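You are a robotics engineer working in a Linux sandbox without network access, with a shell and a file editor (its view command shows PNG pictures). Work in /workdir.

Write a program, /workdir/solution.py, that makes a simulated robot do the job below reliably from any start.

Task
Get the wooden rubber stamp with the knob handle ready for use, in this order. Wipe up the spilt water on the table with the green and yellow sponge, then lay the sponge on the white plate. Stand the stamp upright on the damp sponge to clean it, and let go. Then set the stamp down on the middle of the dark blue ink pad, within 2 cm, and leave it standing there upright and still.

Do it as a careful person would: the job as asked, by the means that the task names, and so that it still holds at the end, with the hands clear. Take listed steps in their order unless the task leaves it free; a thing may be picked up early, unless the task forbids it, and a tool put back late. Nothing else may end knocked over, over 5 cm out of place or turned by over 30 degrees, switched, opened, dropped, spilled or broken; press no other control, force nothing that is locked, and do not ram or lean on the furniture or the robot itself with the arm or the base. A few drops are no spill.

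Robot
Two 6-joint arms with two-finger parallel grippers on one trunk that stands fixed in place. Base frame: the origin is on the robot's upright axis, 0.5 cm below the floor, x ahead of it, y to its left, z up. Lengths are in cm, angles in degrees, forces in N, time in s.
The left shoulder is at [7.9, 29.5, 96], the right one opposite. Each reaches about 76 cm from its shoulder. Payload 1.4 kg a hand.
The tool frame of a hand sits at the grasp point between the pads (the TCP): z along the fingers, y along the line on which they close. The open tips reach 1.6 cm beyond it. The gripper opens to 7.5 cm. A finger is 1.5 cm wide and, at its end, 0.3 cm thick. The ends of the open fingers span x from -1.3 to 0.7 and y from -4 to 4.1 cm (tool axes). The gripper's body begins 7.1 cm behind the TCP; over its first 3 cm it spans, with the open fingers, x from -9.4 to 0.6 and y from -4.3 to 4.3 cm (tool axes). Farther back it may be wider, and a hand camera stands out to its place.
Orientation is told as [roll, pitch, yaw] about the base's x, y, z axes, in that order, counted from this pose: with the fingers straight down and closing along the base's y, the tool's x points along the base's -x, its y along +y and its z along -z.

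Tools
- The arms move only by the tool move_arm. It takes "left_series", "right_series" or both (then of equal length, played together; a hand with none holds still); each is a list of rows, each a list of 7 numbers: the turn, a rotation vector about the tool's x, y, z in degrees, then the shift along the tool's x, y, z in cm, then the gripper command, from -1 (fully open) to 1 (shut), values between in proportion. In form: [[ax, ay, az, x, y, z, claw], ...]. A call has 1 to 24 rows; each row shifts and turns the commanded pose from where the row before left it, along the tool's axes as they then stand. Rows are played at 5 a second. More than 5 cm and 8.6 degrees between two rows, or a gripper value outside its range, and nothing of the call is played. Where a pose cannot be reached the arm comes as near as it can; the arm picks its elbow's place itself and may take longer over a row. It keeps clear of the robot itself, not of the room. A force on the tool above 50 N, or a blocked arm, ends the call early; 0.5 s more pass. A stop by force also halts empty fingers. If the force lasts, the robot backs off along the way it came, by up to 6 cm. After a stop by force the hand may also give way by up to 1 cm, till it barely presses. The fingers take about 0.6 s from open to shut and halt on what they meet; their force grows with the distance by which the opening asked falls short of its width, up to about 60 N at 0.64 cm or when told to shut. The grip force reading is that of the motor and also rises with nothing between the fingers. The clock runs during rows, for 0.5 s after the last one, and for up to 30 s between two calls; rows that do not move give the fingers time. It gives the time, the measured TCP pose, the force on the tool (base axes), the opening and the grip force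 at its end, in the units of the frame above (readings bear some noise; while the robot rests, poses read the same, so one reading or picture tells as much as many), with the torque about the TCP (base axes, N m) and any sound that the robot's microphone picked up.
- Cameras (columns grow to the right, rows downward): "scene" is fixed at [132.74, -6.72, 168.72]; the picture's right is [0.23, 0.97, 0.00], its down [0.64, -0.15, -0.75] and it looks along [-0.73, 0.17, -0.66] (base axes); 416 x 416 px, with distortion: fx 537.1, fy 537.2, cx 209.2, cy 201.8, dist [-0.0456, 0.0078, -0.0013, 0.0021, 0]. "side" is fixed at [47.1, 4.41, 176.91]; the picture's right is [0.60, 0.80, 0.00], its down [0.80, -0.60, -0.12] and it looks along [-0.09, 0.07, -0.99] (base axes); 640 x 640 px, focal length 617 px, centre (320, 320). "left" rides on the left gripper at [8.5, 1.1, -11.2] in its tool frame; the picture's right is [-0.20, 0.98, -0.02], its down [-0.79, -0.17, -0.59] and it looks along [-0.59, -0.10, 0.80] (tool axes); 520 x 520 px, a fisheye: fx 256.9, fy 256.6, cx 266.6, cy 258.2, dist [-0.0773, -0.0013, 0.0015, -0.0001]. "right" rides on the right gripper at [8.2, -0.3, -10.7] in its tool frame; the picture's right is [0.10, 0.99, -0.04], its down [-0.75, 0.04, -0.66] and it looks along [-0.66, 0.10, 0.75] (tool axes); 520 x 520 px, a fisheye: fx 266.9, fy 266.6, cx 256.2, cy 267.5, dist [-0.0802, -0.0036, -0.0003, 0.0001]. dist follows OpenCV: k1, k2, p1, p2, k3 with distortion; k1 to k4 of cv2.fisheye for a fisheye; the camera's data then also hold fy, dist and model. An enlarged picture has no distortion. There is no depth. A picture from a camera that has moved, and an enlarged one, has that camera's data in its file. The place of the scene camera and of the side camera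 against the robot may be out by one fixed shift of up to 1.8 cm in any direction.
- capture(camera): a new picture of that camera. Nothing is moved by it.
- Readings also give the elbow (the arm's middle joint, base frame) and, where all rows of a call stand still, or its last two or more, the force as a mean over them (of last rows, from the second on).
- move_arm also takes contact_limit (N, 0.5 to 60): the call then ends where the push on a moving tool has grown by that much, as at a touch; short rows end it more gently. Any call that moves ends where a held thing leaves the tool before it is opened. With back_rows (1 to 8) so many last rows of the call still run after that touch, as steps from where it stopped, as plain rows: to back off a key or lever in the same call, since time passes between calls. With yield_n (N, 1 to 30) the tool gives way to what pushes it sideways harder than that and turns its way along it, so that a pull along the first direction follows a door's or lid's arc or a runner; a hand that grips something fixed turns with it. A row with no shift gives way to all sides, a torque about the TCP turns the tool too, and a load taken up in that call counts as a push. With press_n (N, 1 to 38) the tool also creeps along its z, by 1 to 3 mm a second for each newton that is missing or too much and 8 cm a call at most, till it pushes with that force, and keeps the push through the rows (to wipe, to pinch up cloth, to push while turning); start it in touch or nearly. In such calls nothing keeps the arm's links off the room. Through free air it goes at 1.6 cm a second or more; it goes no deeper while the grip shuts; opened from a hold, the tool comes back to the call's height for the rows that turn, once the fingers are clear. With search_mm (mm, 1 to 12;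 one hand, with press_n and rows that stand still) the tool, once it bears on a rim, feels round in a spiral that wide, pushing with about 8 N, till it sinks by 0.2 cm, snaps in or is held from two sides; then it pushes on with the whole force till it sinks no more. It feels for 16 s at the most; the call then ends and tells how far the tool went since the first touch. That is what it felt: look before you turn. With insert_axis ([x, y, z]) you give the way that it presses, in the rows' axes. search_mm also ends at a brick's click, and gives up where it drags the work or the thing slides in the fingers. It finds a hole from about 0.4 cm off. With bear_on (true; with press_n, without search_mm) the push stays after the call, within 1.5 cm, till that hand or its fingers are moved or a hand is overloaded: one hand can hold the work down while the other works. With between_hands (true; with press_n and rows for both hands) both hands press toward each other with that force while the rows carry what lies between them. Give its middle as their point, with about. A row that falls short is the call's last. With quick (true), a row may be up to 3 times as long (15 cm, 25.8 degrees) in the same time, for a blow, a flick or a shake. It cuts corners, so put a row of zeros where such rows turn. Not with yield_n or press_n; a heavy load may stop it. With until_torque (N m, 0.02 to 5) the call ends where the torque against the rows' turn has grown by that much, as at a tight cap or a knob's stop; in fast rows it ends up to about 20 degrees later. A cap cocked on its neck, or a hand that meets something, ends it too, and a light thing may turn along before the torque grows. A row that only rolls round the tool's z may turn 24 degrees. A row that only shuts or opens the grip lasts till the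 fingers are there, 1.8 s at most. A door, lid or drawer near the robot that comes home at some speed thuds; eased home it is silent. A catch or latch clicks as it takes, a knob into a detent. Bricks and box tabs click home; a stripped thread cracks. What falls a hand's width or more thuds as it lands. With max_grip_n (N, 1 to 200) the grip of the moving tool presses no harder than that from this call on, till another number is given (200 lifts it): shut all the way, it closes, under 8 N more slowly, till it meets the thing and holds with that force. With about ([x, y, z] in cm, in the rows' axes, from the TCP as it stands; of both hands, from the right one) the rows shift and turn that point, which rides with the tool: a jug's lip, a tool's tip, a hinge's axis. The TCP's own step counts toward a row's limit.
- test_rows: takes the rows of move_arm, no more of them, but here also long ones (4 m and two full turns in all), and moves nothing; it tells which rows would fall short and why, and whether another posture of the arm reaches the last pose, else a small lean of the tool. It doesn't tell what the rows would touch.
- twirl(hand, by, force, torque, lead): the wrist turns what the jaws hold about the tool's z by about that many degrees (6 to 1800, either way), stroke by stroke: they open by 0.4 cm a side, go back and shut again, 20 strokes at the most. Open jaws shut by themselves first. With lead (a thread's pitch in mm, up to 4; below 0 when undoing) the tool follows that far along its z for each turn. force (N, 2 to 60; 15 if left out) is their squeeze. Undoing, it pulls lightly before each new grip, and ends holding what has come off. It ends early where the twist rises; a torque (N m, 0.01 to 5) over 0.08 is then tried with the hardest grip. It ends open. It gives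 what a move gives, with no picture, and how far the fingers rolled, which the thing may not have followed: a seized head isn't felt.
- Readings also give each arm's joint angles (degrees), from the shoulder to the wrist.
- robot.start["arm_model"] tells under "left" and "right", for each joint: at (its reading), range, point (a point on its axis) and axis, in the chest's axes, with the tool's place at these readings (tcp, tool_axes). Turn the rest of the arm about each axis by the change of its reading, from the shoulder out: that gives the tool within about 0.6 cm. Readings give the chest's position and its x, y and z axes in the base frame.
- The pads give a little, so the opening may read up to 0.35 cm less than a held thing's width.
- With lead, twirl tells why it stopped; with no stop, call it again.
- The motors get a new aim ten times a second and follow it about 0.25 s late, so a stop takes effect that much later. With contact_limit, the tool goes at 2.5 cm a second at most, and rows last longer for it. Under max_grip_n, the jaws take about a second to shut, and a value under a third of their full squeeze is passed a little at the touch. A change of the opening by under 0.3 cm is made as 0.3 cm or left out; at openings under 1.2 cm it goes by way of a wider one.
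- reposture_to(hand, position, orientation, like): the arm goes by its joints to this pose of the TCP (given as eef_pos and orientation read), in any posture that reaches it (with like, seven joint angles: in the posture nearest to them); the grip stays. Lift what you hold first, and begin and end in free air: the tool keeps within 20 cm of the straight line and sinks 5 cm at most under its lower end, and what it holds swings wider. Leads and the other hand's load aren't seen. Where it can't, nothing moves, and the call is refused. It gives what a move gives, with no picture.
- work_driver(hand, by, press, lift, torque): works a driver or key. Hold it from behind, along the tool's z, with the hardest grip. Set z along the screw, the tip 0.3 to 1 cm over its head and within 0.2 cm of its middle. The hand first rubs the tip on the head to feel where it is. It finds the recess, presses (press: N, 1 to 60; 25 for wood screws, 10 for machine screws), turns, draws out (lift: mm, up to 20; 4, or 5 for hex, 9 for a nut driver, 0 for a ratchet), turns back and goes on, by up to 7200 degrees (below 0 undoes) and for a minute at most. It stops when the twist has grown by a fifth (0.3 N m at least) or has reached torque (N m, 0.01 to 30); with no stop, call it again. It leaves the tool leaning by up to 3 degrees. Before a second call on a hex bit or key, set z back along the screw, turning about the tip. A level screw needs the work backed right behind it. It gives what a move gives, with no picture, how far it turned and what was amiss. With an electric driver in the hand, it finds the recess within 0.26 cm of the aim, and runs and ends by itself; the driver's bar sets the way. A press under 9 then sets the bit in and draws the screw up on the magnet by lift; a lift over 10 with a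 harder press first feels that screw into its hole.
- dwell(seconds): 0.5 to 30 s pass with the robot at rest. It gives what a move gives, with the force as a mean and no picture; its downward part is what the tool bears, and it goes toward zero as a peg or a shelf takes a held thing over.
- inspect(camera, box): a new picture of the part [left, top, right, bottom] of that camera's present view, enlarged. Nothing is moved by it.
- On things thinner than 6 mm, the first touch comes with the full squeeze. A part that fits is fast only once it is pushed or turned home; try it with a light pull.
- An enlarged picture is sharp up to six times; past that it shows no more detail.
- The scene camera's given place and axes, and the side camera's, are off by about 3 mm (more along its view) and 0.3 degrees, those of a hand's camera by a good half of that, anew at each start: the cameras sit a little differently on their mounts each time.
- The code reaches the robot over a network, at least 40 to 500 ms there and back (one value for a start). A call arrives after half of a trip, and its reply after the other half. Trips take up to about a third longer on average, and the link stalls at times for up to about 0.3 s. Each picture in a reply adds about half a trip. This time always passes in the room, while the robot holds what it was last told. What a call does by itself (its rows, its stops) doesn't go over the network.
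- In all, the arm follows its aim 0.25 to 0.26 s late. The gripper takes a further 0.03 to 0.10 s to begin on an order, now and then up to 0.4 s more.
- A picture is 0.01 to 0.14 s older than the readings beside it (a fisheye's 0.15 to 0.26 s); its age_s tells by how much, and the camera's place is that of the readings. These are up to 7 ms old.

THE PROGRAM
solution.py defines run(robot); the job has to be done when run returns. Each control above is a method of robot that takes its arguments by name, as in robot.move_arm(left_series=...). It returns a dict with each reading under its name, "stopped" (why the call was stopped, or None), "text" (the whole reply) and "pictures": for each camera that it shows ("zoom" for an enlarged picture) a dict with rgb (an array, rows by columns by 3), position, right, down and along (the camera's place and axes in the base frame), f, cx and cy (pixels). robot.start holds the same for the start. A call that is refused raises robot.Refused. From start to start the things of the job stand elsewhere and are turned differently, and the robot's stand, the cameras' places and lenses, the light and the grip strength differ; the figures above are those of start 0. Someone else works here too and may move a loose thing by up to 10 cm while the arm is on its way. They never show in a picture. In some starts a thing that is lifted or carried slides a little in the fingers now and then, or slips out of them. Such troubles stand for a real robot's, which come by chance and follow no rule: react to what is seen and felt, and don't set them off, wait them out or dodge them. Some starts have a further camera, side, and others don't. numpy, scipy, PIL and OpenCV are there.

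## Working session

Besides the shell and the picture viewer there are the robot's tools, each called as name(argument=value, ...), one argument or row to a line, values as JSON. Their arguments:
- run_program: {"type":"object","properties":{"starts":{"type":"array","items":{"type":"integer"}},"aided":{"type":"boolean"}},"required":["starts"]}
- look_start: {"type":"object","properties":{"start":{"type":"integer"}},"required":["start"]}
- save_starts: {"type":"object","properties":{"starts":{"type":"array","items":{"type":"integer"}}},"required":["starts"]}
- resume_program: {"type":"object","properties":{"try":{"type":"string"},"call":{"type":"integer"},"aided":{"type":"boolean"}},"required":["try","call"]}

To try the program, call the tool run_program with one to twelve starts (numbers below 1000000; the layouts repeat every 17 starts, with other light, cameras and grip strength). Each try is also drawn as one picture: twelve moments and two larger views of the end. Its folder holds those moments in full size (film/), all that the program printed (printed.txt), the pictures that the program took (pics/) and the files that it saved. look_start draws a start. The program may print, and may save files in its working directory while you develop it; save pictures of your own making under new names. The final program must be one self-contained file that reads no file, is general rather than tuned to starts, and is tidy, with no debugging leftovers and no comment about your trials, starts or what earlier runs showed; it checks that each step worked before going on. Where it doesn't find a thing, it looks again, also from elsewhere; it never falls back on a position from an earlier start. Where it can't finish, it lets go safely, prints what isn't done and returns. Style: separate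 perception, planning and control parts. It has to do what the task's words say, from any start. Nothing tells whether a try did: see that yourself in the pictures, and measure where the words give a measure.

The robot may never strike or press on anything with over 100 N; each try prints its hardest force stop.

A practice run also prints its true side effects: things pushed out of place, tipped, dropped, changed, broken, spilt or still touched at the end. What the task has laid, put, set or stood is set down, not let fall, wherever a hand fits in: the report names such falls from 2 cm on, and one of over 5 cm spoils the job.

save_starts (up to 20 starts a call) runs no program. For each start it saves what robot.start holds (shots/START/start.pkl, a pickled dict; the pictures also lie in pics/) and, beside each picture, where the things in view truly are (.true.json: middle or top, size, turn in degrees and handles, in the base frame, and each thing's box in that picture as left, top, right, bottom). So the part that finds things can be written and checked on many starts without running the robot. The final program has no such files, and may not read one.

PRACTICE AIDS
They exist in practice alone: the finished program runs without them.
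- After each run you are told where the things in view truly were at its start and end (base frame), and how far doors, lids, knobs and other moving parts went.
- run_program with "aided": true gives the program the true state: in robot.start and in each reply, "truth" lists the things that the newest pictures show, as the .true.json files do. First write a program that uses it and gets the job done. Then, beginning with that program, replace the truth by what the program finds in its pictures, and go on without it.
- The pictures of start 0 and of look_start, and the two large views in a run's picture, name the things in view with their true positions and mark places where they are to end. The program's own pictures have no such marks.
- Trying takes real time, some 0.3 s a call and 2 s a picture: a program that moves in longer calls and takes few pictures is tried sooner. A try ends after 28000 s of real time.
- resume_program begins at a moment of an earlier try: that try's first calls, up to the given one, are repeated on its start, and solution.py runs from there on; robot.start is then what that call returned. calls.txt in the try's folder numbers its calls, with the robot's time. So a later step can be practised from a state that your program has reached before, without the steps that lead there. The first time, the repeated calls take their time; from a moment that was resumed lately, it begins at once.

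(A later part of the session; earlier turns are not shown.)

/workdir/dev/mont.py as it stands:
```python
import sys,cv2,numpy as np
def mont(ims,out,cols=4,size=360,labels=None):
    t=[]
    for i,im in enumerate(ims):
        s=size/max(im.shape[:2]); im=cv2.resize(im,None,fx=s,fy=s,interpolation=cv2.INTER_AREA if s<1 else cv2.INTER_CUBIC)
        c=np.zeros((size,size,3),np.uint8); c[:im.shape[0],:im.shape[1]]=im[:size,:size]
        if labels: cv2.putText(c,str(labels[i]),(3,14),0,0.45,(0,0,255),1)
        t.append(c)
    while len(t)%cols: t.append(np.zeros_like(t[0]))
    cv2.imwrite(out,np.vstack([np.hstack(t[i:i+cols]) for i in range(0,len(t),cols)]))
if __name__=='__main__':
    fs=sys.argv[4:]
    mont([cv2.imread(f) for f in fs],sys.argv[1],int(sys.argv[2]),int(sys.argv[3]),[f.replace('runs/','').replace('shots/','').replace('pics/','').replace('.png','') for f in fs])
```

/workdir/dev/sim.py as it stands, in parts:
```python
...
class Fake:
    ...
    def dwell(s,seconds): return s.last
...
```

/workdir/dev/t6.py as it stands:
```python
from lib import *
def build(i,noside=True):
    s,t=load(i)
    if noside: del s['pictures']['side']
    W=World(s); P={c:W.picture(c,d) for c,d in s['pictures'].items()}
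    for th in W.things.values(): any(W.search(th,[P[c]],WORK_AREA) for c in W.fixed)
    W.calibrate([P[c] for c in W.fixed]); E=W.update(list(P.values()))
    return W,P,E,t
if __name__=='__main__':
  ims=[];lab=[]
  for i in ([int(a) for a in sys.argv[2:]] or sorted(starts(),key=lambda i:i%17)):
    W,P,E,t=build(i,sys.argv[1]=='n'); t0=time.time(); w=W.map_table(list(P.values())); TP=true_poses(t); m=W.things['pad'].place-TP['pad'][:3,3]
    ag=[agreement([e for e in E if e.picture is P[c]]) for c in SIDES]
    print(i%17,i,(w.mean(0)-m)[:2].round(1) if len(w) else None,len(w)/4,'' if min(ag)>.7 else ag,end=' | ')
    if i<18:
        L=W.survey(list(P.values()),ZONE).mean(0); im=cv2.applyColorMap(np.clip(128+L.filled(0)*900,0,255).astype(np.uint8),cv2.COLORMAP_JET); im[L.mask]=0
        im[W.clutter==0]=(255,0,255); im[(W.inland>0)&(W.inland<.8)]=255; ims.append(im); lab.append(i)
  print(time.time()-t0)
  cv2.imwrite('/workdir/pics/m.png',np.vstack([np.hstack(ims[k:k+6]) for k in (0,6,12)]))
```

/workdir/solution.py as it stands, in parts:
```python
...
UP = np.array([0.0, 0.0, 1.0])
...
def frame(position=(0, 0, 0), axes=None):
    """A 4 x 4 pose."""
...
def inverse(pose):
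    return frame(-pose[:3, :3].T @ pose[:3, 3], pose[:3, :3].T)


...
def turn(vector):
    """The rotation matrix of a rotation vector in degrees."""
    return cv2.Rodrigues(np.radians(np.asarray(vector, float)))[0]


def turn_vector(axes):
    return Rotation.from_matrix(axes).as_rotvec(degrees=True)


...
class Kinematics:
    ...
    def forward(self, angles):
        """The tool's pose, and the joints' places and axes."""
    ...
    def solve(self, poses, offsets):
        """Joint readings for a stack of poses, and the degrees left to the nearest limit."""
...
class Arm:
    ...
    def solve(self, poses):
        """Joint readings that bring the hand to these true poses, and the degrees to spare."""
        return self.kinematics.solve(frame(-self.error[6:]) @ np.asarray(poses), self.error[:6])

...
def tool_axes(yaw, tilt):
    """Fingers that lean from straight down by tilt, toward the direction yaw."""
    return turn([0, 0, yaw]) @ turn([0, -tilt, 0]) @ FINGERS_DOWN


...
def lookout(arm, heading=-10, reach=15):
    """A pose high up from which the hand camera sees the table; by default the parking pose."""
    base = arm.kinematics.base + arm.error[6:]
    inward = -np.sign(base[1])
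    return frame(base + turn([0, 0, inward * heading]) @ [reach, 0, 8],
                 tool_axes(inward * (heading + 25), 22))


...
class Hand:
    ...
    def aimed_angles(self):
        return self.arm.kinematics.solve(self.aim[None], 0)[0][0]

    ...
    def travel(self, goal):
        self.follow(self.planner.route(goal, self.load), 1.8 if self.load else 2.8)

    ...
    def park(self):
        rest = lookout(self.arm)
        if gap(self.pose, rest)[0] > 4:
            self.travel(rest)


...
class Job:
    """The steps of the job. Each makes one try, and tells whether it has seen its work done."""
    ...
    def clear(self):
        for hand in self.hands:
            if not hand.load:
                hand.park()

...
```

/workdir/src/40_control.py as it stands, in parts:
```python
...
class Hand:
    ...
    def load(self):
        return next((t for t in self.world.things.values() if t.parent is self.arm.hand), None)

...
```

```bash
cd /workdir && python3 - <<'E'
import pickle, numpy as np, glob
np.set_printoptions(precision=2,suppress=True,linewidth=200)
import re,collections
C=collections.defaultdict(list)
for f in sorted(glob.glob('runs/*/log.pkl')):
    L=pickle.load(open(f,'rb'))
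    for i,e in enumerate(L):
        if len(e)!=3 or not isinstance(e,tuple): break
        n,kw,r=e
        if not isinstance(r,dict): break
        for k,v in r.items():
            if k.startswith(('left_','right_','chest')) or k in('text','clock','pictures','truth','arm_model') or 'allow a turn' in k or v is None: continue
            C[re.sub(r'[-\d.]+','#',k+': '+str(v))[:200]].append((f.split('/')[1],i))
for k,v in C.items(): print(len(v),k,sorted({a for a,b in v})[:8])
L=pickle.load(open('runs/013_start134/log.pkl','rb'))
for i,(n,kw,r) in enumerate(L):
    for k,v in r.items():
        if 'reach' in k or 'leant' in k: print(i,r['right_joint angles'],r['right_elbow'],r['right_eef_pos'],k[:50] if 'leant' in k else '',v)
print(L[0][2]['arm_model']['right'])
E
```

```text
6 scene: {'position': array([#,  #, #]), 'right': array([#, #, #  ]), 'down': array([ #, #, #]), 'along': array([#,  #, #]), 'f': #, 'cx': #, 'cy': #, 'fy': #, 'dist': array([#,  #, #  ,  #  ,  #  ]), ' ['005_start0']
1 right: {'position': array([ #,  #, #]), 'right': array([# ,  #,  #]), 'down': array([#, #, #]), 'along': array([ #,  #, #]), 'f': #, 'cx': #, 'cy': #, 'fy': #, 'dist': array([#, #  , #  ,  #  ]), 'mod ['005_start0']
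1 left: {'position': array([ #,  #, #]), 'right': array([# , #, #]), 'down': array([ #, #,  # ]), 'along': array([ #, #, #]), 'f': #, 'cx': #, 'cy': #, 'fy': #, 'dist': array([#, #  ,  #  , #  ]), 'mode ['005_start0']
6 side: {'position': array([ # ,   #, #]), 'right': array([#, #, # ]), 'down': array([ # , # , #]), 'along': array([#,  #, #]), 'f': #, 'cx': #, 'cy': #, 'age_s': #, 'rgb': array([[[#, #, #],
        [# ['005_start0']
1 right: {'position': array([ # , #, #]), 'right': array([#,  #,  #]), 'down': array([#, #, #]), 'along': array([ #,  #, #]), 'f': #, 'cx': #, 'cy': #, 'fy': #, 'dist': array([#, #  , #  ,  #  ]), 'mode ['005_start0']
1 left: {'position': array([ #,  #, #]), 'right': array([#, #, #]), 'down': array([ # , #,  #]), 'along': array([ #, #, # ]), 'f': #, 'cx': #, 'cy': #, 'fy': #, 'dist': array([#, #  ,  #  , #  ]), 'mode ['005_start0']
1 left: {'position': array([ #,  #, #]), 'right': array([#, #, #]), 'down': array([ #, #,  # ]), 'along': array([ #, #, # ]), 'f': #, 'cx': #, 'cy': #, 'fy': #, 'dist': array([#, #  ,  #  , #  ]), 'mode ['005_start0']
1 left: {'position': array([#, #, #]), 'right': array([#, #, #]), 'down': array([ #, #,  #]), 'along': array([ #, # , #]), 'f': #, 'cx': #, 'cy': #, 'fy': #, 'dist': array([#, #  ,  #  , #  ]), 'model': ['005_start0']
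1 left: {'position': array([#,  #, #]), 'right': array([#, #, #]), 'down': array([ # , #,  #]), 'along': array([ #, #, #]), 'f': #, 'cx': #, 'cy': #, 'fy': #, 'dist': array([#, #  ,  #  , #  ]), 'model' ['005_start0']
1 left: {'position': array([# ,  #, #]), 'right': array([#, #, #]), 'down': array([ #, #,  #]), 'along': array([ #, #, #]), 'f': #, 'cx': #, 'cy': #, 'fy': #, 'dist': array([#, #  ,  #  , #  ]), 'model' ['005_start0']
1 left: {'position': array([#, #, #]), 'right': array([#, #, #]), 'down': array([ #, #,  #]), 'along': array([ #, #, #]), 'f': #, 'cx': #, 'cy': #, 'fy': #, 'dist': array([#, #  ,  #  , #  ]), 'model':  ['005_start0']
1 left: {'position': array([# , # , #]), 'right': array([#, #, #]), 'down': array([ #, #,  #]), 'along': array([ #, #, #]), 'f': #, 'cx': #, 'cy': #, 'fy': #, 'dist': array([#, #  ,  #  , #  ]), 'model' ['005_start0']
1 left: {'position': array([#, #, #]), 'right': array([#, #, #]), 'down': array([#, #,  #]), 'along': array([ #, #, #]), 'f': #, 'cx': #, 'cy': #, 'fy': #, 'dist': array([#, #  ,  #  , #  ]), 'model': ' ['005_start0']
1 left: {'position': array([#, #, #]), 'right': array([#, #, # ]), 'down': array([ #, #,  #]), 'along': array([ #, # , #]), 'f': #, 'cx': #, 'cy': #, 'fy': #, 'dist': array([#, #  ,  #  , #  ]), 'model' ['005_start0']
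1 left: {'position': array([ #,  #, #]), 'right': array([#, #, #]), 'down': array([ #, #,  # ]), 'along': array([ #, # , # ]), 'f': #, 'cx': #, 'cy': #, 'fy': #, 'dist': array([#, #  ,  #  , #  ]), 'mod ['005_start0']
1 left: {'position': array([ #,  # , #]), 'right': array([#, #, #]), 'down': array([ #, # ,  #]), 'along': array([ # , #, #]), 'f': #, 'cx': #, 'cy': #, 'fy': #, 'dist': array([#, #  ,  #  , #  ]), 'mod ['005_start0']
1 left: {'position': array([ # ,  #, #]), 'right': array([#,  #,  #]), 'down': array([#, #, #]), 'along': array([ #,  #, #]), 'f': #, 'cx': #, 'cy': #, 'fy': #, 'dist': array([#, #  ,  #  , #  ]), 'mode ['005_start0']
1 left: {'position': array([#, #, # ]), 'right': array([#, #, #]), 'down': array([ #, #,  #]), 'along': array([ #, #, #]), 'f': #, 'cx': #, 'cy': #, 'fy': #, 'dist': array([#, #  ,  #  , #  ]), 'model': ['005_start0']
1 left: {'position': array([#, #, #]), 'right': array([#, #, #]), 'down': array([ #, # ,  # ]), 'along': array([ #, # , #]), 'f': #, 'cx': #, 'cy': #, 'fy': #, 'dist': array([#, #  ,  #  , #  ]), 'model ['005_start0']
1 left: {'position': array([ #,   #, #]), 'right': array([#,  #,  #]), 'down': array([#, #, # ]), 'along': array([ #,  #, # ]), 'f': #, 'cx': #, 'cy': #, 'fy': #, 'dist': array([#, #  ,  #  , #  ]), 'mo ['005_start0']
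1 left: {'position': array([# , #, #]), 'right': array([#, #, # ]), 'down': array([#,  #,  #]), 'along': array([ #, #,  #]), 'f': #, 'cx': #, 'cy': #, 'fy': #, 'dist': array([#, #  ,  #  , #  ]), 'model ['005_start0']
1 left: {'position': array([ #,  #, #]), 'right': array([#, #,  #]), 'down': array([#, #, #]), 'along': array([ #, #, #]), 'f': #, 'cx': #, 'cy': #, 'fy': #, 'dist': array([#, #  ,  #  , #  ]), 'model': ['005_start0']
1 left: {'position': array([#, #, #]), 'right': array([#, #, #]), 'down': array([#,  #,  #]), 'along': array([ #, #,  #]), 'f': #, 'cx': #, 'cy': #, 'fy': #, 'dist': array([#, #  ,  #  , #  ]), 'model': ['005_start0']
1 left: {'position': array([ #,  #, #]), 'right': array([# , #, #]), 'down': array([ #, #,  # ]), 'along': array([ #, # , # ]), 'f': #, 'cx': #, 'cy': #, 'fy': #, 'dist': array([#, #  ,  #  , #  ]), 'mo ['005_start0']
1 right: {'position': array([ #, #, #]), 'right': array([#,  #,  #]), 'down': array([#, #, #]), 'along': array([ #,  #, #]), 'f': #, 'cx': #, 'cy': #, 'fy': #, 'dist': array([#, #  , #  ,  #  ]), 'model ['005_start0']
1 right: {'position': array([#,  #, #]), 'right': array([#, #, #]), 'down': array([ # , #,  #]), 'along': array([ #, #, #]), 'f': #, 'cx': #, 'cy': #, 'fy': #, 'dist': array([#, #  , #  ,  #  ]), 'model ['005_start0']
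1 right: {'position': array([ #, #,  #]), 'right': array([#,  # , #]), 'down': array([#, #, #]), 'along': array([ #,  #, #]), 'f': #, 'cx': #, 'cy': #, 'fy': #, 'dist': array([#, #  , #  ,  #  ]), 'mode ['005_start0']
1 right: {'position': array([#, #, #]), 'right': array([#,  # , #]), 'down': array([#, #, #  ]), 'along': array([ # ,  #, #]), 'f': #, 'cx': #, 'cy': #, 'fy': #, 'dist': array([#, #  , #  ,  #  ]), 'mod ['005_start0']
1 right: {'position': array([# , #, #]), 'right': array([#,  #, #]), 'down': array([#,  #,  #  ]), 'along': array([#, #, #]), 'f': #, 'cx': #, 'cy': #, 'fy': #, 'dist': array([#, #  , #  ,  #  ]), 'mode ['005_start0']
1850 # times; it has an f, cx and cy of its own:  ['006_start3', '007_start3', '008_start0', '008_start1', '008_start15', '008_start2', '008_start6', '008_start7']
3300 taken:  ['006_start3', '007_start3', '008_start0', '008_start1', '008_start15', '008_start2', '008_start6', '008_start7']
60 stopped: stopped in row # (right hand): the held thing left the tool; the commanded pose is now the measured one ['006_start3', '008_start1', '008_start2', '008_start7', '009_start10', '009_start11', '009_start12', '009_start13']
60 stopped in row # (right hand): the held thing left the tool; the commanded pose is now the measured one ['006_start3', '008_start1', '008_start2', '008_start7', '009_start10', '009_start11', '009_start12', '009_start13']
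25 stopped: stopped in row # (left hand): the held thing left the tool; the commanded pose is now the measured one ['008_start6', '009_start11', '009_start15', '009_start4', '009_start6', '010_start100', '010_start108', '010_start113']
25 stopped in row # (left hand): the held thing left the tool; the commanded pose is now the measured one ['008_start6', '009_start11', '009_start15', '009_start4', '009_start6', '010_start100', '010_start108', '010_start113']
26 right hand out of reach, approached as far as the arm can: row # (row #: the arm would meet the robot's body; short by # cm and # degrees) ['013_start134']
11 the right forearm leant on something, up to # N:  ['013_start134']
5 right hand out of reach, approached as far as the arm can: row # (row #: the arm would meet the other arm; short by # cm and # degrees) ['013_start134']
1 right hand out of reach, approached as far as the arm can: row # (row #: the arm can't take that pose from this posture; short by # cm and # degrees) ['013_start134']
1 right hand out of reach, approached as far as the arm can: row # (row #: joint # at its end (# is at the shoulder); short by # cm and # degrees) ['013_start134']
136 [24.2, -46.8, 0.0, 147.1, 44.6, 70.4, -22.4] [-9.71, -37.1, 114.11] [20.98, -18.89, 93.91]  row 6 (row 6: the arm would meet the robot's body; short by 1.8 cm and 5.0 degrees)
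137 [24.2, -46.8, 0.0, 147.1, 44.5, 70.4, -22.4] [-9.71, -37.1, 114.11] [20.98, -18.89, 93.91]  row 1 (row 1: the arm would meet the robot's body; short by 1.4 cm and 4.0 degrees)
144 [24.2, -46.8, 0.0, 147.1, 44.5, 70.4, -22.4] [-9.71, -37.1, 114.11] [20.98, -18.89, 93.91]  row 1 (row 1: the arm would meet the robot's body; short by 1.4 cm and 4.0 degrees)
145 [24.2, -46.8, 0.0, 147.1, 44.5, 70.4, -22.4] [-9.71, -37.1, 114.11] [20.98, -18.89, 93.91]  row 1 (row 1: the arm would meet the robot's body; short by 1.5 cm and 4.0 degrees)
146 [24.2, -46.8, 0.0, 147.1, 44.5, 70.4, -22.4] [-9.71, -37.1, 114.11] [20.98, -18.89, 93.91]  row 1 (row 1: the arm would meet the robot's body; short by 1.4 cm and 4.0 degrees)
153 [96.0, 4.7, 0.0, 121.1, 27.4, 102.4, -10.1] [5.61, -25.89, 122.3] [6.7, 4.53, 89.93]  row 2 (row 2: the arm would meet the robot's body; short by 2.5 cm and 6.0 degrees)
153 [96.0, 4.7, 0.0, 121.1, 27.4, 102.4, -10.1] [5.61, -25.89, 122.3] [6.7, 4.53, 89.93] the right forearm leant on something, up to 6 N 
159 [96.0, 4.7, 0.0, 121.1, 27.4, 102.4, -10.1] [5.61, -25.89, 122.3] [6.7, 4.53, 89.93] the right forearm leant on something, up to 6 N 
160 [96.0, 4.7, 0.0, 121.1, 27.4, 102.3, -10.1] [5.61, -25.89, 122.3] [6.7, 4.51, 89.94]  row 2 (row 2: the arm would meet the robot's body; short by 0.6 cm and 0.0 degrees)
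160 [96.0, 4.7, 0.0, 121.1, 27.4, 102.3, -10.1] [5.61, -25.89, 122.3] [6.7, 4.51, 89.94] the right forearm leant on something, up to 5 N 
161 [96.0, 4.7, 0.0, 121.1, 27.4, 102.3, -10.1] [5.61, -25.89, 122.3] [6.7, 4.51, 89.94]  row 1 (row 1: the arm would meet the robot's body; short by 1.5 cm and 4.0 degrees)
166 [95.9, 4.8, 0.0, 122.8, 26.6, 102.9, -8.8] [5.59, -25.8, 122.31] [6.89, 3.82, 89.09]  row 2 (row 2: the arm would meet the robot's body; short by 2.2 cm and 4.0 degrees)
167 [95.9, 4.8, 0.0, 122.8, 26.6, 102.9, -8.8] [5.59, -25.8, 122.31] [6.89, 3.82, 89.09]  row 1 (row 1: the arm would meet the robot's body; short by 2.3 cm and 6.0 degrees)
169 [95.5, 7.0, 0.0, 120.6, 27.1, 103.0, -10.0] [5.51, -24.78, 122.2] [7.17, 4.66, 88.95]  row 1 (row 1: the arm would meet the robot's body; short by 0.6 cm and 2.0 degrees)
169 [95.5, 7.0, 0.0, 120.6, 27.1, 103.0, -10.0] [5.51, -24.78, 122.2] [7.17, 4.66, 88.95] the right forearm leant on something, up to 9 N 
175 [95.5, 7.0, 0.0, 120.6, 27.1, 102.9, -10.0] [5.51, -24.78, 122.2] [7.17, 4.65, 88.95]  row 1 (row 1: the arm would meet the robot's body; short by 2.7 cm and 7.0 degrees)
175 [95.5, 7.0, 0.0, 120.6, 27.1, 102.9, -10.0] [5.51, -24.78, 122.2] [7.17, 4.65, 88.95] the right forearm leant on something, up to 10 N 
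181 [95.5, 7.0, 0.0, 120.6, 27.1, 102.9, -10.0] [5.51, -24.78, 122.2] [7.17, 4.65, 88.95] the right forearm leant on something, up to 7 N 
182 [95.5, 6.9, 0.0, 120.6, 27.7, 102.9, -10.0] [5.51, -24.78, 122.2] [7.21, 4.42, 88.96] the right forearm leant on something, up to 6 N 
183 [95.5, 6.9, 0.0, 120.6, 27.7, 102.9, -10.0] [5.51, -24.78, 122.2] [7.21, 4.42, 88.96]  row 1 (row 1: the arm would meet the robot's body; short by 2.9 cm and 8.0 degrees)
188 [95.4, 6.9, 0.0, 120.9, 27.2, 103.0, -9.7] [5.51, -24.78, 122.2] [7.24, 4.47, 88.85]  row 2 (row 2: the arm would meet the robot's body; short by 2.0 cm and 4.0 degrees)
189 [95.4, 7.0, 0.0, 120.9, 27.2, 103.1, -9.7] [5.51, -24.78, 122.2] [7.21, 4.47, 88.84]  row 1 (row 1: the arm would meet the robot's body; short by 2.2 cm and 6.0 degrees)
191 [95.1, 8.5, 0.0, 118.5, 27.7, 102.8, -10.8] [5.5, -24.11, 122.08] [7.38, 5.43, 89.12]  row 1 (row 1: the arm would meet the robot's body; short by 0.9 cm and 3.0 degrees)
197 [95.1, 8.5, 0.0, 118.5, 27.7, 102.8, -10.8] [5.5, -24.11, 122.08] [7.39, 5.43, 89.12]  row 1 (row 1: the arm would meet the robot's body; short by 2.6 cm and 7.0 degrees)
204 [95.2, 8.4, 0.0, 118.6, 28.0, 102.8, -10.8] [5.5, -24.2, 122.09] [7.32, 5.28, 89.11]  row 2 (row 2: the arm would meet the robot's body; short by 0.5 cm and 0.0 degrees)
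204 [95.2, 8.4, 0.0, 118.6, 28.0, 102.8, -10.8] [5.5, -24.2, 122.09] [7.32, 5.28, 89.11] the right forearm leant on something, up to 5 N 
205 [95.2, 8.4, 0.0, 118.6, 28.0, 102.8, -10.8] [5.5, -24.2, 122.09] [7.32, 5.28, 89.11]  row 1 (row 1: the arm would meet the robot's body; short by 2.9 cm and 8.0 degrees)
205 [95.2, 8.4, 0.0, 118.6, 28.0, 102.8, -10.8] [5.5, -24.2, 122.09] [7.32, 5.28, 89.11] the right forearm leant on something, up to 5 N 
210 [95.1, 8.5, 0.0, 118.6, 28.3, 102.9, -10.4] [5.51, -24.09, 122.11] [7.34, 5.16, 89.05]  row 2 (row 2: the arm would meet the robot's body; short by 1.9 cm and 3.0 degrees)
210 [95.1, 8.5, 0.0, 118.6, 28.3, 102.9, -10.4] [5.51, -24.09, 122.11] [7.34, 5.16, 89.05] the right forearm leant on something, up to 5 N 
211 [95.1, 8.5, 0.0, 118.6, 28.3, 102.9, -10.4] [5.51, -24.09, 122.11] [7.33, 5.16, 89.05]  row 1 (row 1: the arm would meet the robot's body; short by 2.1 cm and 6.0 degrees)
213 [96.0, 18.1, 0.0, 105.9, 32.6, 101.8, -16.6] [4.9, -19.8, 121.1] [6.53, 9.6, 89.19]  row 3 (row 3: the arm would meet the robot's body; short by 3.3 cm and 7.0 degrees)
219 [96.0, 18.1, 0.0, 105.9, 32.6, 101.8, -16.6] [4.88, -19.92, 121.1] [6.53, 9.6, 89.2]  row 1 (row 1: the arm would meet the robot's body; short by 1.6 cm and 4.0 degrees)
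228 [96.1, 18.4, 0.0, 104.2, 35.5, 101.9, -16.2] [4.89, -19.71, 121.09] [6.43, 9.27, 89.61]  row 1 (row 1: the arm would meet the robot's body; short by 0.7 cm and 2.0 degrees)
228 [96.1, 18.4, 0.0, 104.2, 35.5, 101.9, -16.2] [4.89, -19.71, 121.09] [6.43, 9.27, 89.61] the right forearm leant on something, up to 4 N 
233 [95.9, 18.2, 0.0, 106.5, 33.2, 102.3, -14.8] [4.89, -19.8, 121.11] [6.65, 8.94, 88.76]  row 2 (row 2: the arm would meet the robot's body; short by 1.4 cm and 2.0 degrees)
234 [95.9, 18.2, 0.0, 106.5, 33.3, 102.4, -14.6] [4.89, -19.8, 121.11] [6.64, 8.93, 88.77]  row 1 (row 1: the arm would meet the robot's body; short by 2.4 cm and 6.0 degrees)
236 [95.4, 35.6, 0.0, 76.9, 45.5, 99.7, -21.5] [4.31, -12.7, 117.49] [5.89, 17.53, 90.3]  row 4 (row 4: the arm would meet the other arm; short by 1.2 cm and 2.0 degrees)
242 [95.5, 35.6, 0.0, 76.9, 45.5, 99.7, -21.5] [4.31, -12.7, 117.49] [5.84, 17.52, 90.29]  row 1 (row 1: the arm would meet the other arm; short by 2.0 cm and 4.0 degrees)
251 [88.3, 46.8, 0.0, 48.7, 65.1, 97.8, -20.7] [6.61, -8.81, 114.11] [11.28, 20.06, 94.03]  row 5 (row 5: the arm would meet the other arm; short by 3.5 cm and 5.0 degrees)
256 [88.3, 46.8, 0.0, 48.7, 65.1, 97.8, -20.7] [6.61, -8.81, 114.11] [11.25, 20.06, 94.01]  row 1 (row 1: the arm would meet the other arm; short by 1.3 cm and 2.0 degrees)
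257 [88.3, 46.8, 0.0, 48.7, 65.1, 97.8, -20.7] [6.61, -8.81, 114.11] [11.25, 20.06, 94.01]  row 1 (row 1: the arm would meet the other arm; short by 3.1 cm and 7.0 degrees)
259 [67.3, 54.1, 0.0, 21.9, 81.9, 94.3, -13.8] [15.01, -8.39, 111.5] [27.67, 15.91, 99.4]  row 2 (row 2: the arm can't take that pose from this posture; short by 1.7 cm and 3.0 degrees)
265 [67.5, 55.8, 0.0, 18.6, 83.4, 94.3, -13.8] [15.1, -7.99, 110.79] [27.62, 16.14, 99.46]  row 1 (row 1: joint 4 at its end (1 is at the shoulder); short by 3.8 cm and 3.0 degrees)
{'at': [27.62, 10.22, 0.0, 88.01, 81.77, 89.69, 27.81], 'range': [[-148.0, 173.0], [-88.0, 118.0], [0.0, 0.0], [2.0, 175.0], [-88.0, 88.0], [2.0, 178.0], [-118.0, 118.0]], 'point': [[6.0, -30.0, -4.09], [7.77, -29.07, 0.0], [7.77, -29.07, 0.0], [11.92, -26.9, 25.98], [34.17, -15.26, 28.41], [37.67, -13.43, 21.01], [34.16, -15.24, 17.48]], 'axis': [[0.0, 0.0, 1.0], [-0.4637, 0.886, 0.0], [0.0, 0.0, 0.0], [-0.4637, 0.886, 0.0], [-0.4637, 0.886, 0.0], [-0.886, -0.4637, -0.0001], [-0.0024, 0.0049, -1.0]], 'slides': [False, False, False, False, False, False, False], 'tcp': [29.73, -15.16, 4.39], 'tool_axes': [[-1.0, 0.0032, 0.0025], [0.0033, 1.0, 0.0048], [-0.0024, 0.0049, -1.0]]}
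```

```bash
cd /workdir && ls runs/013_start134/pics | sed -n 95,125p; cat dev/rl.py; cat dev/sim.py
```

```text
071_side.json
071_side.png
072_zoom.json
072_zoom.png
073_left.json
073_left.png
074_right.json
074_right.png
076_scene.json
076_scene.png
077_zoom.json
077_zoom.png
078_side.json
078_side.png
079_zoom.json
079_zoom.png
080_left.json
080_left.png
088_scene.json
088_scene.png
089_zoom.json
089_zoom.png
090_side.json
090_side.png
091_zoom.json
091_zoom.png
092_left.json
092_left.png
098_scene.json
098_scene.png
099_zoom.json
"""run log helpers: python3 dev/rl.py RUN cols size call call ... -> pics/m.png"""
import pickle,glob,sys,cv2,os
def rundir(r):
    a=str(r).split('_'); return glob.glob(f'/workdir/runs/{int(a[0]):03d}_start'+(a[1] if a[1:] else '*'))[0]
def readlog(r,rgb=True):
    d=rundir(r); L=pickle.load(open(d+'/log.pkl','rb'))
    files=sorted((f for f in glob.glob(d+'/pics/*.png') if not os.path.basename(f).startswith('000_')),key=lambda f:int(os.path.basename(f).split('_')[0]))
    for k,(n,kw,rep) in enumerate(L):
        for c,p in rep['pictures'].items():
            p['file']=f'{d}/pics/000_{c}.png' if k==0 else files.pop(0)
            assert p['file'].endswith(c+'.png')
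            if rgb: p['rgb']=cv2.imread(p['file'])[:,:,::-1].copy()
    return L
if __name__=='__main__':
    from mont import mont
    L=readlog(sys.argv[1],False); ims=[];lab=[]
    for a in sys.argv[4:]:
        for k in (range(int(a.split('-')[0]),int(a.split('-')[1])+1) if '-' in a else [int(a)]):
            for c,p in L[k][2]['pictures'].items(): ims.append(cv2.imread(p['file'])); lab.append(f'{k} {c}')
    mont(ims,'/workdir/pics/m.png',int(sys.argv[2]),int(sys.argv[3]),lab); print(len(ims),ims[0].shape)
"""python3 sim.py MODE SEED [starts]; MODE plain|move|slip"""
from t6 import *
import lib, io, contextlib, traceback
class Fake:
    class Refused(Exception): pass
    def __init__(s,start,mode,rng): s.start=start; s.mode=mode; s.rng=rng; s.ev=[]; s.calls=0; s.rows=0; s.minroom=9; s.top=0
    def attach(s,job):
        s.job=job; W=s.W=job.world; s.aim={h:a.read_pose for h,a in W.arms.items()}; s.open={h:7.5 for h in SIDES}; s.T={n:t.pose for n,t in W.things.items()}; s.held={h:None for h in SIDES}
        s.travels=0; s.when=s.rng.integers(1,8); s.slipcount=s.rng.integers(10,200)
    def dwell(s,seconds): return s.last
    def true(s,h):
        a=s.W.arms[h]; q,sp=a.kinematics.solve(s.aim[h][None],0); return a.pose_at(q[0]),q[0],sp[0]
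    def move_arm(s,**kw):
        (k,rows),=kw.items(); h=k.split('_')[0]; assert 0<len(rows)<=24; s.calls+=1; W=s.W; stopped=None
        hand=[x for x in s.job.hands if x.arm.side==h][0]
        for r in rows:
            assert np.linalg.norm(r[:3])<8.6 and np.linalg.norm(r[3:6])<5 and -1<=r[6]<=1,r
            s.rows+=1; s.aim[h]=s.aim[h]@frame(r[3:6],turn(r[:3])); P,q,sp=s.true(h); w=(1-r[6])*3.75
            if sp<-1.5: s.ev.append(f'LIMIT{sp:.0f}')
            if not s.held[h]:
                for n,wd,pt in (('sponge',6.4,1.6),('stamp',3,6)):
                    if w<wd<=s.open[h] and np.linalg.norm(apply(s.T[n],UP*pt)-P[:3,3])<2: s.held[h]=(n,inverse(P)@s.T[n],wd); s.ev.append(f'{h[0]}+{n[:3]}{180-tilt_of(P):.0f}')
            s.open[h]=w; s.block=0
            if s.held[h]:
                n,L,wd=s.held[h]; t=W.things[n]; T=P@L; low=apply(T,t.points)[:,2].min(); g=W.ground(n,apply(T,t.middle)); s.block=max(g-low,0); s.T[n]=shifted(T,s.block*UP); s.top=max(s.top,low-g)
                if n=='stamp': s.open[h]=max(w,2.8)
                s.slipcount-=1
                if w>wd:
                    s.held[h]=None; s.ev.append(f'-{180-tilt_of(P):.0f}@{g-W.table:.1f}'+(f'FALL{low-g:.1f}' if low-g>.5 else ''))
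                elif s.mode=='slip' and s.slipcount<0 and low-g>1.5 and g==W.table and hand.planner.room(apply(T,t.middle)*[1,1,0]+UP*g,t)>5:
                    s.slipcount=1e9; s.held[h]=None; ax=turn([0,0,s.rng.uniform(0,360)])@turn(STANCES[n][s.rng.integers(len(STANCES[n]))]); s.open[h]=w
                    s.T[n]=frame([*(apply(T,t.middle)-ax@t.middle)[:2],g-(t.points@ax[2]).min()],ax); s.ev.append(f'slip{tilt_of(s.T[n]):.0f}{s.T[n][:2,3].round()}'); stopped='left the tool'; break
            rm=hand.planner.room(apply(P,hand_skin(hand.arm,s.open[h]))[lib_body(hand,s.open[h])]).min(); s.minroom=min(s.minroom,rm)
        rep={'stopped':stopped}
        for x in SIDES:
            A=shifted(s.aim[x],s.block*UP*(x==h)); q=W.arms[x].kinematics.solve(A[None],0)[0][0]
            rep.update({x+'_eef_pos':A[:3,3],x+'_orientation':Rotation.from_matrix(A[:3,:3]@FINGERS_DOWN).as_euler('xyz',degrees=True),x+'_joint angles':np.insert(q,2,0),x+'_opening':s.open[x],x+'_finger_force':5.0*bool(s.held[x])})
        s.last=rep; return rep
    def disturb(s,name):
        W=s.W; t=W.things[name]; p=s.job.planners[0]; rad=np.linalg.norm(t.points[:,:2],axis=1).max()
        if t.lowest>W.table+.3 or (name=='plate' and W.things['sponge'].rests_on(t.top,4)): return
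        for _ in range(200):
            d=turn([0,0,s.rng.uniform(0,360)])@[s.rng.uniform(6,10),0,0]; c=t.place+d
            if p.room(c,t)>rad+1 and ZONE.read(W.clutter,c)>rad and np.linalg.norm(s.job.puddle-c,axis=1).min()>rad: s.T[name]=shifted(s.T[name],d); s.ev.append(f'move {name}{c[:2].round()}'); return
def lib_body(hand,o): return hand_skin(hand.arm,o)[:,2]<-3
def one(i,mode,seed):
    W,P,E,t=build(i,False); water=W.map_table(list(P.values())); R=Fake(load(i)[0],mode,np.random.default_rng(seed*1000+i))
    class J(lib.__dict__.setdefault('Job0',lib.Job)):
        def __init__(s,robot):
            W0=lib.World; lib.World=lambda st:W; super().__init__(robot); lib.World=W0; R.attach(s)
        def take_bearings(s): return True
        def survey(s):
            s.clear(); s.puddle=s.water=water
            if mode=='move':
                for n in W.things: R.disturb(n); s.look([])
            return True
        def table_is_dry(s): return True
        def look(s,hands,*p):
            for n,t in W.things.items():
                if t.parent: t.reset(inverse(t.parent.pose)@R.T[n],parent=t.parent)
                else: W.stand(t,R.T[n])
                t.sure=True
            return [1]
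    lib.Job=J; t0=time.time(); out=io.StringIO()
    with contextlib.redirect_stdout(out): lib.run(R)
    o=out.getvalue().replace('Trying again: ','').strip().split('\n'); o[-1]='ok' if o[-1].startswith('Done') else o[-1].split('Not done')[0].upper()
    print(i,' '.join(dict.fromkeys(R.ev) if len(R.ev)>20 else R.ev),f'| room {R.minroom:.1f} top {R.top:.0f} calls {R.calls} cpu {time.time()-t0:.0f} |','; '.join(dict.fromkeys(o)),flush=True)
if __name__=='__main__':
    for i in ([int(a) for a in sys.argv[3:]] or range(17)): one(i,sys.argv[1],int(sys.argv[2]))
```

```bash
cd /workdir && cat src/*.py > solution.py && cat >> solution.py <<'E'

def run(robot):
    import pickle
    job=Job(robot); rng=np.random.default_rng(int(robot.start['pictures']['scene']['rgb'].sum()))
    job.clear()
    out=[]
    for hand in job.hands:
        arm=hand.arm
        hand.travel(lookout(arm,10,32))
        q0=hand.aimed_angles()
        for k in range(350):
            while True:
                inward=-np.sign(arm.kinematics.base[1]); head=rng.uniform(-30,95)*inward; r=rng.uniform(6,40)
                P=frame(arm.kinematics.base*[1,1,0]+turn([0,0,head])@[r,0,0]+UP*rng.uniform(77,102),tool_axes(head+rng.uniform(-90,90),rng.uniform(-12,65)))
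                q,sp=arm.kinematics.solve(P[None],0)
                if sp[0]>1: break
            qs=q0+np.linspace(0,1,25)[:,None]**0.6*(q[0]-q0)
            aims=[hand.aim]+[arm.kinematics.forward(x)[0] for x in qs[1:]]
            rows=[[*turn_vector(s[:3,:3]),*s[:3,3],-1] for s in (inverse(a)@b for a,b in zip(aims,aims[1:]))]
            try: rep=robot.test_rows(**{arm.side+'_series':np.array(rows).tolist()})
            except robot.Refused as e: rep={'refused':str(e)}
            out.append((arm.side,qs,rep))
        hand.park()
    st=dict(robot.start); st['pictures']={k:{a:b for a,b in v.items() if a!='rgb'} for k,v in st['pictures'].items()}
    pickle.dump((st,out),open('selfcol.pkl','wb'))
    print(out[0][2]); print(robot.dwell(seconds=0.5)['clock'])
E
```

```text
(no output)
```

run_program(
  starts=[134,0],
  aided=true,
)

```text
start 134: the program ran to its end; ended at 93 s after 707 calls; force stops 0; side effects: sponge was laid on the spill, not wiped over it; picture: runs/014_start134/film.png
truly, at the start (base frame, cm): sponge middle [54.9, 8.7, 76.8]; side plate middle [21.9, -6.8, 76.1], turned 20.0 degrees; rubber stamp middle [69.5, -9.0, 79.1], turned -23.0 degrees; ink pad middle [47.0, -17.4, 75.9], turned 115.0 degrees; pencil middle [47.2, -39.7, 75.5], turned -132.0 degrees; pencil middle [43.0, -42.8, 75.5], turned -131.0 degrees; bookplate card middle [25.5, -47.4, 75.2], turned -128.0 degrees
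truly, at the end (base frame, cm): sponge middle [54.9, 8.7, 76.8]; side plate middle [21.9, -6.8, 76.1], turned 20.0 degrees; rubber stamp middle [69.5, -9.0, 79.1], turned -23.0 degrees; ink pad middle [47.0, -17.4, 75.9], turned 115.0 degrees; bookplate card middle [25.5, -47.4, 75.2], turned -128.0 degrees; pencil middle [43.0, -42.8, 75.5], turned -131.0 degrees; staple strip middle [21.7, -57.8, 75.5], turned -128.0 degrees; library book middle [-1.9, -46.1, 76.4], turned -38.0 degrees; staple strip middle [20.4, -59.6, 75.5], turned -128.0 degrees; pencil middle [47.2, -39.7, 75.5], turned -132.0 degrees; pencil middle [43.9, -51.5, 75.5], turned -137.0 degrees; cockled book middle [11.8, -67.9, 76.6], turned -126.0 degrees
truly, parts that move: label printer print button slides from 0 (shut) to 3 (open) mm: -0 at the start, -0 to -0 on the way, -0 at the end
{'stopped': None, 'text': 'every row is in reach', 'every row is in reach': '', 'truth': [{'name': 'sponge', 'centre': [54.9, 8.7, 76.8], 'corners': [[59.9, 10.7, 76.9], [51.1, 12.6, 78.1], [49.8, 6.7, 76.9], [58.6, 4.8, 75.5]], 'top_z': 78.3}, {'name': 'side plate', 'centre': [21.9, -6.8, 76.1], 'size': [16.8, 16.6, 1.9], 'yaw': 20.0, 'tilt': 0, 'foot_top_z': [75.2, 77.0]}, {'name': 'rubber stamp', 'centre': [69.5, -9.0, 79.1], 'size': [5.4, 3.0, 7.9], 'yaw': -23.0, 'tilt': 0, 'foot_top_z': [75.2, 83.1]}, {'name': 'ink pad', 'centre': [47.0, -17.4, 75.9], 'size': [10.0, 7.0, 1.4], 'yaw': 115.0, 'tilt': 0, 'foot_top_z': [75.2, 76.6]}, {'name': 'bookplate card', 'centre': [25.5, -47.4, 75.2], 'size': [10.0, 14.0, 0.1], 'yaw': -128.0, 'tilt': 0, 'foot_top_z': [75.2, 75.2]}, {'name': 'pencil', 'centre': [43.0, -42.8, 75.5], 'size': [0.8, 0.7, 16.4], 'yaw': -131.0, 'tilt': 90, 'foot_top_z': [75.2, 75.8]}, {'name':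 'staple strip', 'centre': [21.7, -57.8, 75.5], 'size': [1.3, 6.3, 0.6], 'yaw': -128.0, 'tilt': 0, 'foot_top_z': [75.2, 75.8]}, {'name': 'library book', 'centre': [-1.9, -46.1, 76.4], 'size': [13.5, 19.5, 2.4], 'yaw': -38.0, 'tilt': 0, 'foot_top_z': [75.2, 77.6]}, {'name': 'staple strip', 'centre': [20.4, -59.6, 75.5], 'size': [1.3, 6.3, 0.6], 'yaw': -128.0, 'tilt': 0, 'foot_top_z': [75.2, 75.8]}, {'name': 'pencil', 'centre': [47.2, -39.7, 75.5], 'size': [0.8, 0.7, 16.4], 'yaw': -132.0, 'tilt': 90, 'foot_top_z': [75.2, 75.8]}, {'name': 'pencil', 'centre': [43.9, -51.5, 75.5], 'size': [0.8, 0.7, 16.4], 'yaw': -137.0, 'tilt': 90, 'foot_top_z': [75.2, 75.8]}, {'name': 'cockled book', 'centre': [11.8, -67.9, 76.6], 'size': [13.0, 19.0, 3.0], 'yaw': -126.0, 'tilt': 0, 'foot_top_z': [75.2, 78.1]}], 'pictures': {}}
93.2

start 0: the program ran to its end; ended at 80 s after 707 calls; force stops 0; side effects: sponge was laid on the spill, not wiped over it; picture: runs/014_start0/film.png
truly, at the start (base frame, cm): sponge middle [41.7, -2.6, 78.1]; side plate middle [66.9, 4.4, 77.4], turned 18.0 degrees; rubber stamp middle [51.0, 8.8, 80.4], turned 69.0 degrees; ink pad middle [57.5, 28.9, 77.2], turned -173.0 degrees
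truly, at the end (base frame, cm): sponge middle [41.7, -2.6, 78.1]; side plate middle [66.9, 4.4, 77.4], turned 18.0 degrees; rubber stamp middle [51.0, 8.8, 80.4], turned 69.0 degrees; ink pad middle [57.5, 28.9, 77.2], turned -173.0 degrees; loan scanner middle [38.7, 58.9, 93.7], turned -39.0 degrees
truly, parts that move: television remote three button slides from 0 (shut) to 2 (open) mm: -0 at the start, -0 to -0 on the way, -0 at the end; television remote back button slides from 0 (shut) to 2 (open) mm: -0 at the start, -0 to -0 on the way, -0 at the end; air conditioner remote turbo button slides from 0 (shut) to 2 (open) mm: -0 at the start, -0 to -0 on the way, -0 at the end
{'stopped': None, 'text': 'every row is in reach', 'every row is in reach': '', 'truth': [{'name': 'sponge', 'centre': [41.7, -2.6, 78.1], 'corners': [[36.4, -1.9, 79.4], [43.2, -7.8, 76.8], [47.1, -3.3, 79.4], [40.4, 2.6, 78.2]], 'top_z': 79.7}, {'name': 'side plate', 'centre': [66.9, 4.4, 77.4], 'size': [16.9, 16.7, 1.9], 'yaw': 18.0, 'tilt': 0, 'foot_top_z': [76.5, 78.4]}, {'name': 'rubber stamp', 'centre': [51.0, 8.8, 80.4], 'size': [5.4, 3.0, 7.9], 'yaw': 69.0, 'tilt': 0, 'foot_top_z': [76.5, 84.4]}, {'name': 'ink pad', 'centre': [57.5, 28.9, 77.2], 'size': [10.0, 7.0, 1.4], 'yaw': -173.0, 'tilt': 0, 'foot_top_z': [76.5, 77.9]}, {'name': 'television remote three button', 'centre': [60.0, 54.9, 79.0], 'handles': [[60.0, 54.9, 79.3]], 'moves': 'slides', 'axis': [0.0, 0.0, -1.0], 'now': -0.0, 'shut_open': [0.0, 0.2]}, {'name': 'television remote back button', 'centre': [62.0, 53.9, 79.0], 'handles': [[62.0, 53.9, 79.3]], 'moves': 'slides', 'axis': [0.0, 0.0, -1.0], 'now': -0.0, 'shut_open': [0.0, 0.2]}, {'name': 'air conditioner remote turbo button', 'centre': [68.1, 48.7, 79.0], 'handles':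 [[68.1, 48.7, 79.3]], 'moves': 'slides', 'axis': [0.0, 0.0, -1.0], 'now': -0.0, 'shut_open': [0.0, 0.2]}, {'name': 'air conditioner remote', 'centre': [67.9, 46.9, 77.7], 'size': [5.0, 17.0, 2.4], 'yaw': -46.0, 'tilt': 0, 'foot_top_z': [76.5, 78.9]}, {'name': 'loan scanner', 'centre': [38.7, 58.9, 93.7], 'size': [22.0, 39.0, 34.5], 'yaw': -39.0, 'tilt': 0, 'foot_top_z': [76.5, 111.0]}], 'pictures': {}}
80.2
```

```bash
cd /workdir/dev && cat lib.py | head -20; cat > t21.py <<'E'
from lib import *
import pickle,re,collections
np.set_printoptions(precision=1,suppress=True,linewidth=200)
C=collections.Counter(); ex={}
for r in ('014_start134','014_start0'):
    st,out=pickle.load(open(f'../runs/{r}/selfcol.pkl','rb'))
    for side,qs,rep in out:
        t=rep.get('text',rep.get('refused')); k=re.sub(r'[-\d.]+','#',t); k=re.sub(r'(#, )+','',k)[:230]; C[k]+=1; ex[k]={a:b for a,b in rep.items() if a not in('truth','pictures')}
for k,v in C.most_common(12): print(v,k)
for k,v in C.most_common(3): print(ex[k])
E
python3 t21.py
```

```text
import pickle, json, glob, os, sys, time
for _f in sorted(glob.glob('/workdir/src/*.py')): exec(compile(open(_f).read(),_f,'exec'))
from mont import mont
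np.set_printoptions(precision=2,suppress=True,linewidth=170)
NAMES={'sponge':'sponge','plate':'side plate','pad':'ink pad','stamp':'rubber stamp'}
def starts(): return sorted(int(d) for d in os.listdir('/workdir/shots'))
def load(i):
    s=pickle.load(open(f'/workdir/shots/{i}/start.pkl','rb')); t={}
    for f in glob.glob(f'/workdir/shots/{i}/pics/*.true.json'):
        for o in json.load(open(f))['things']: t.setdefault(o['name'],o)
    return s,t
def true_poses(t):
    z=t['ink pad']['foot_top_z'][0]; out={}
    for n,k in NAMES.items():
        o=t[k]
        if n=='sponge':
            c=np.array(o['corners'])[:,:2]; a=c[1]-c[0]+c[2]-c[3]; b=c[2]-c[1]+c[3]-c[0]; d=a if np.linalg.norm(a)>np.linalg.norm(b) else b; yaw=np.degrees(np.arctan2(d[1],d[0]))
        else: yaw=o['yaw']
        out[n]=level([*o['centre'][:2],z],yaw)
    return out
986 every row is in reach
156 right hand would fall short: row # (row #: the arm would meet the robot's body; short by # cm and # degrees; no clear posture reaches the last pose from here)
130 left hand would fall short: row # (row #: the arm would meet the robot's body; short by # cm and # degrees; no clear posture reaches the last pose from here)
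64 right hand would fall short: row # (row #: the arm would meet the robot's body; short by # cm and # degrees; no clear posture reaches the last pose from here; it does with the tool turned by [#] degrees about the base axes)
62 left hand would fall short: row # (row #: the arm would meet the robot's body; short by # cm and # degrees; no clear posture reaches the last pose from here; it does with the tool turned by [#] degrees about the base axes)
2 right hand would fall short: row # (row #: the arm would meet the robot's body; short by # cm and # degrees; another posture of the arm reaches the last pose)
{'stopped': None, 'text': 'every row is in reach', 'every row is in reach': ''}
{'stopped': None, 'text': "right hand would fall short: row 9, 10, 11, 12, 13, 14, 15, 16, 17, 18, 19, 20, 21, 22, 23, 24 (row 9: the arm would meet the robot's body; short by 1.3 cm and 2.0 degrees; no clear posture reaches the last pose from here)", 'right hand would fall short': "row 9, 10, 11, 12, 13, 14, 15, 16, 17, 18, 19, 20, 21, 22, 23, 24 (row 9: the arm would meet the robot's body; short by 1.3 cm and 2.0 degrees; no clear posture reaches the last pose from here)"}
{'stopped': None, 'text': "left hand would fall short: row 23, 24 (row 23: the arm would meet the robot's body; short by 0.5 cm and 1.0 degrees; no clear posture reaches the last pose from here)", 'left hand would fall short': "row 23, 24 (row 23: the arm would meet the robot's body; short by 0.5 cm and 1.0 degrees; no clear posture reaches the last pose from here)"}
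```

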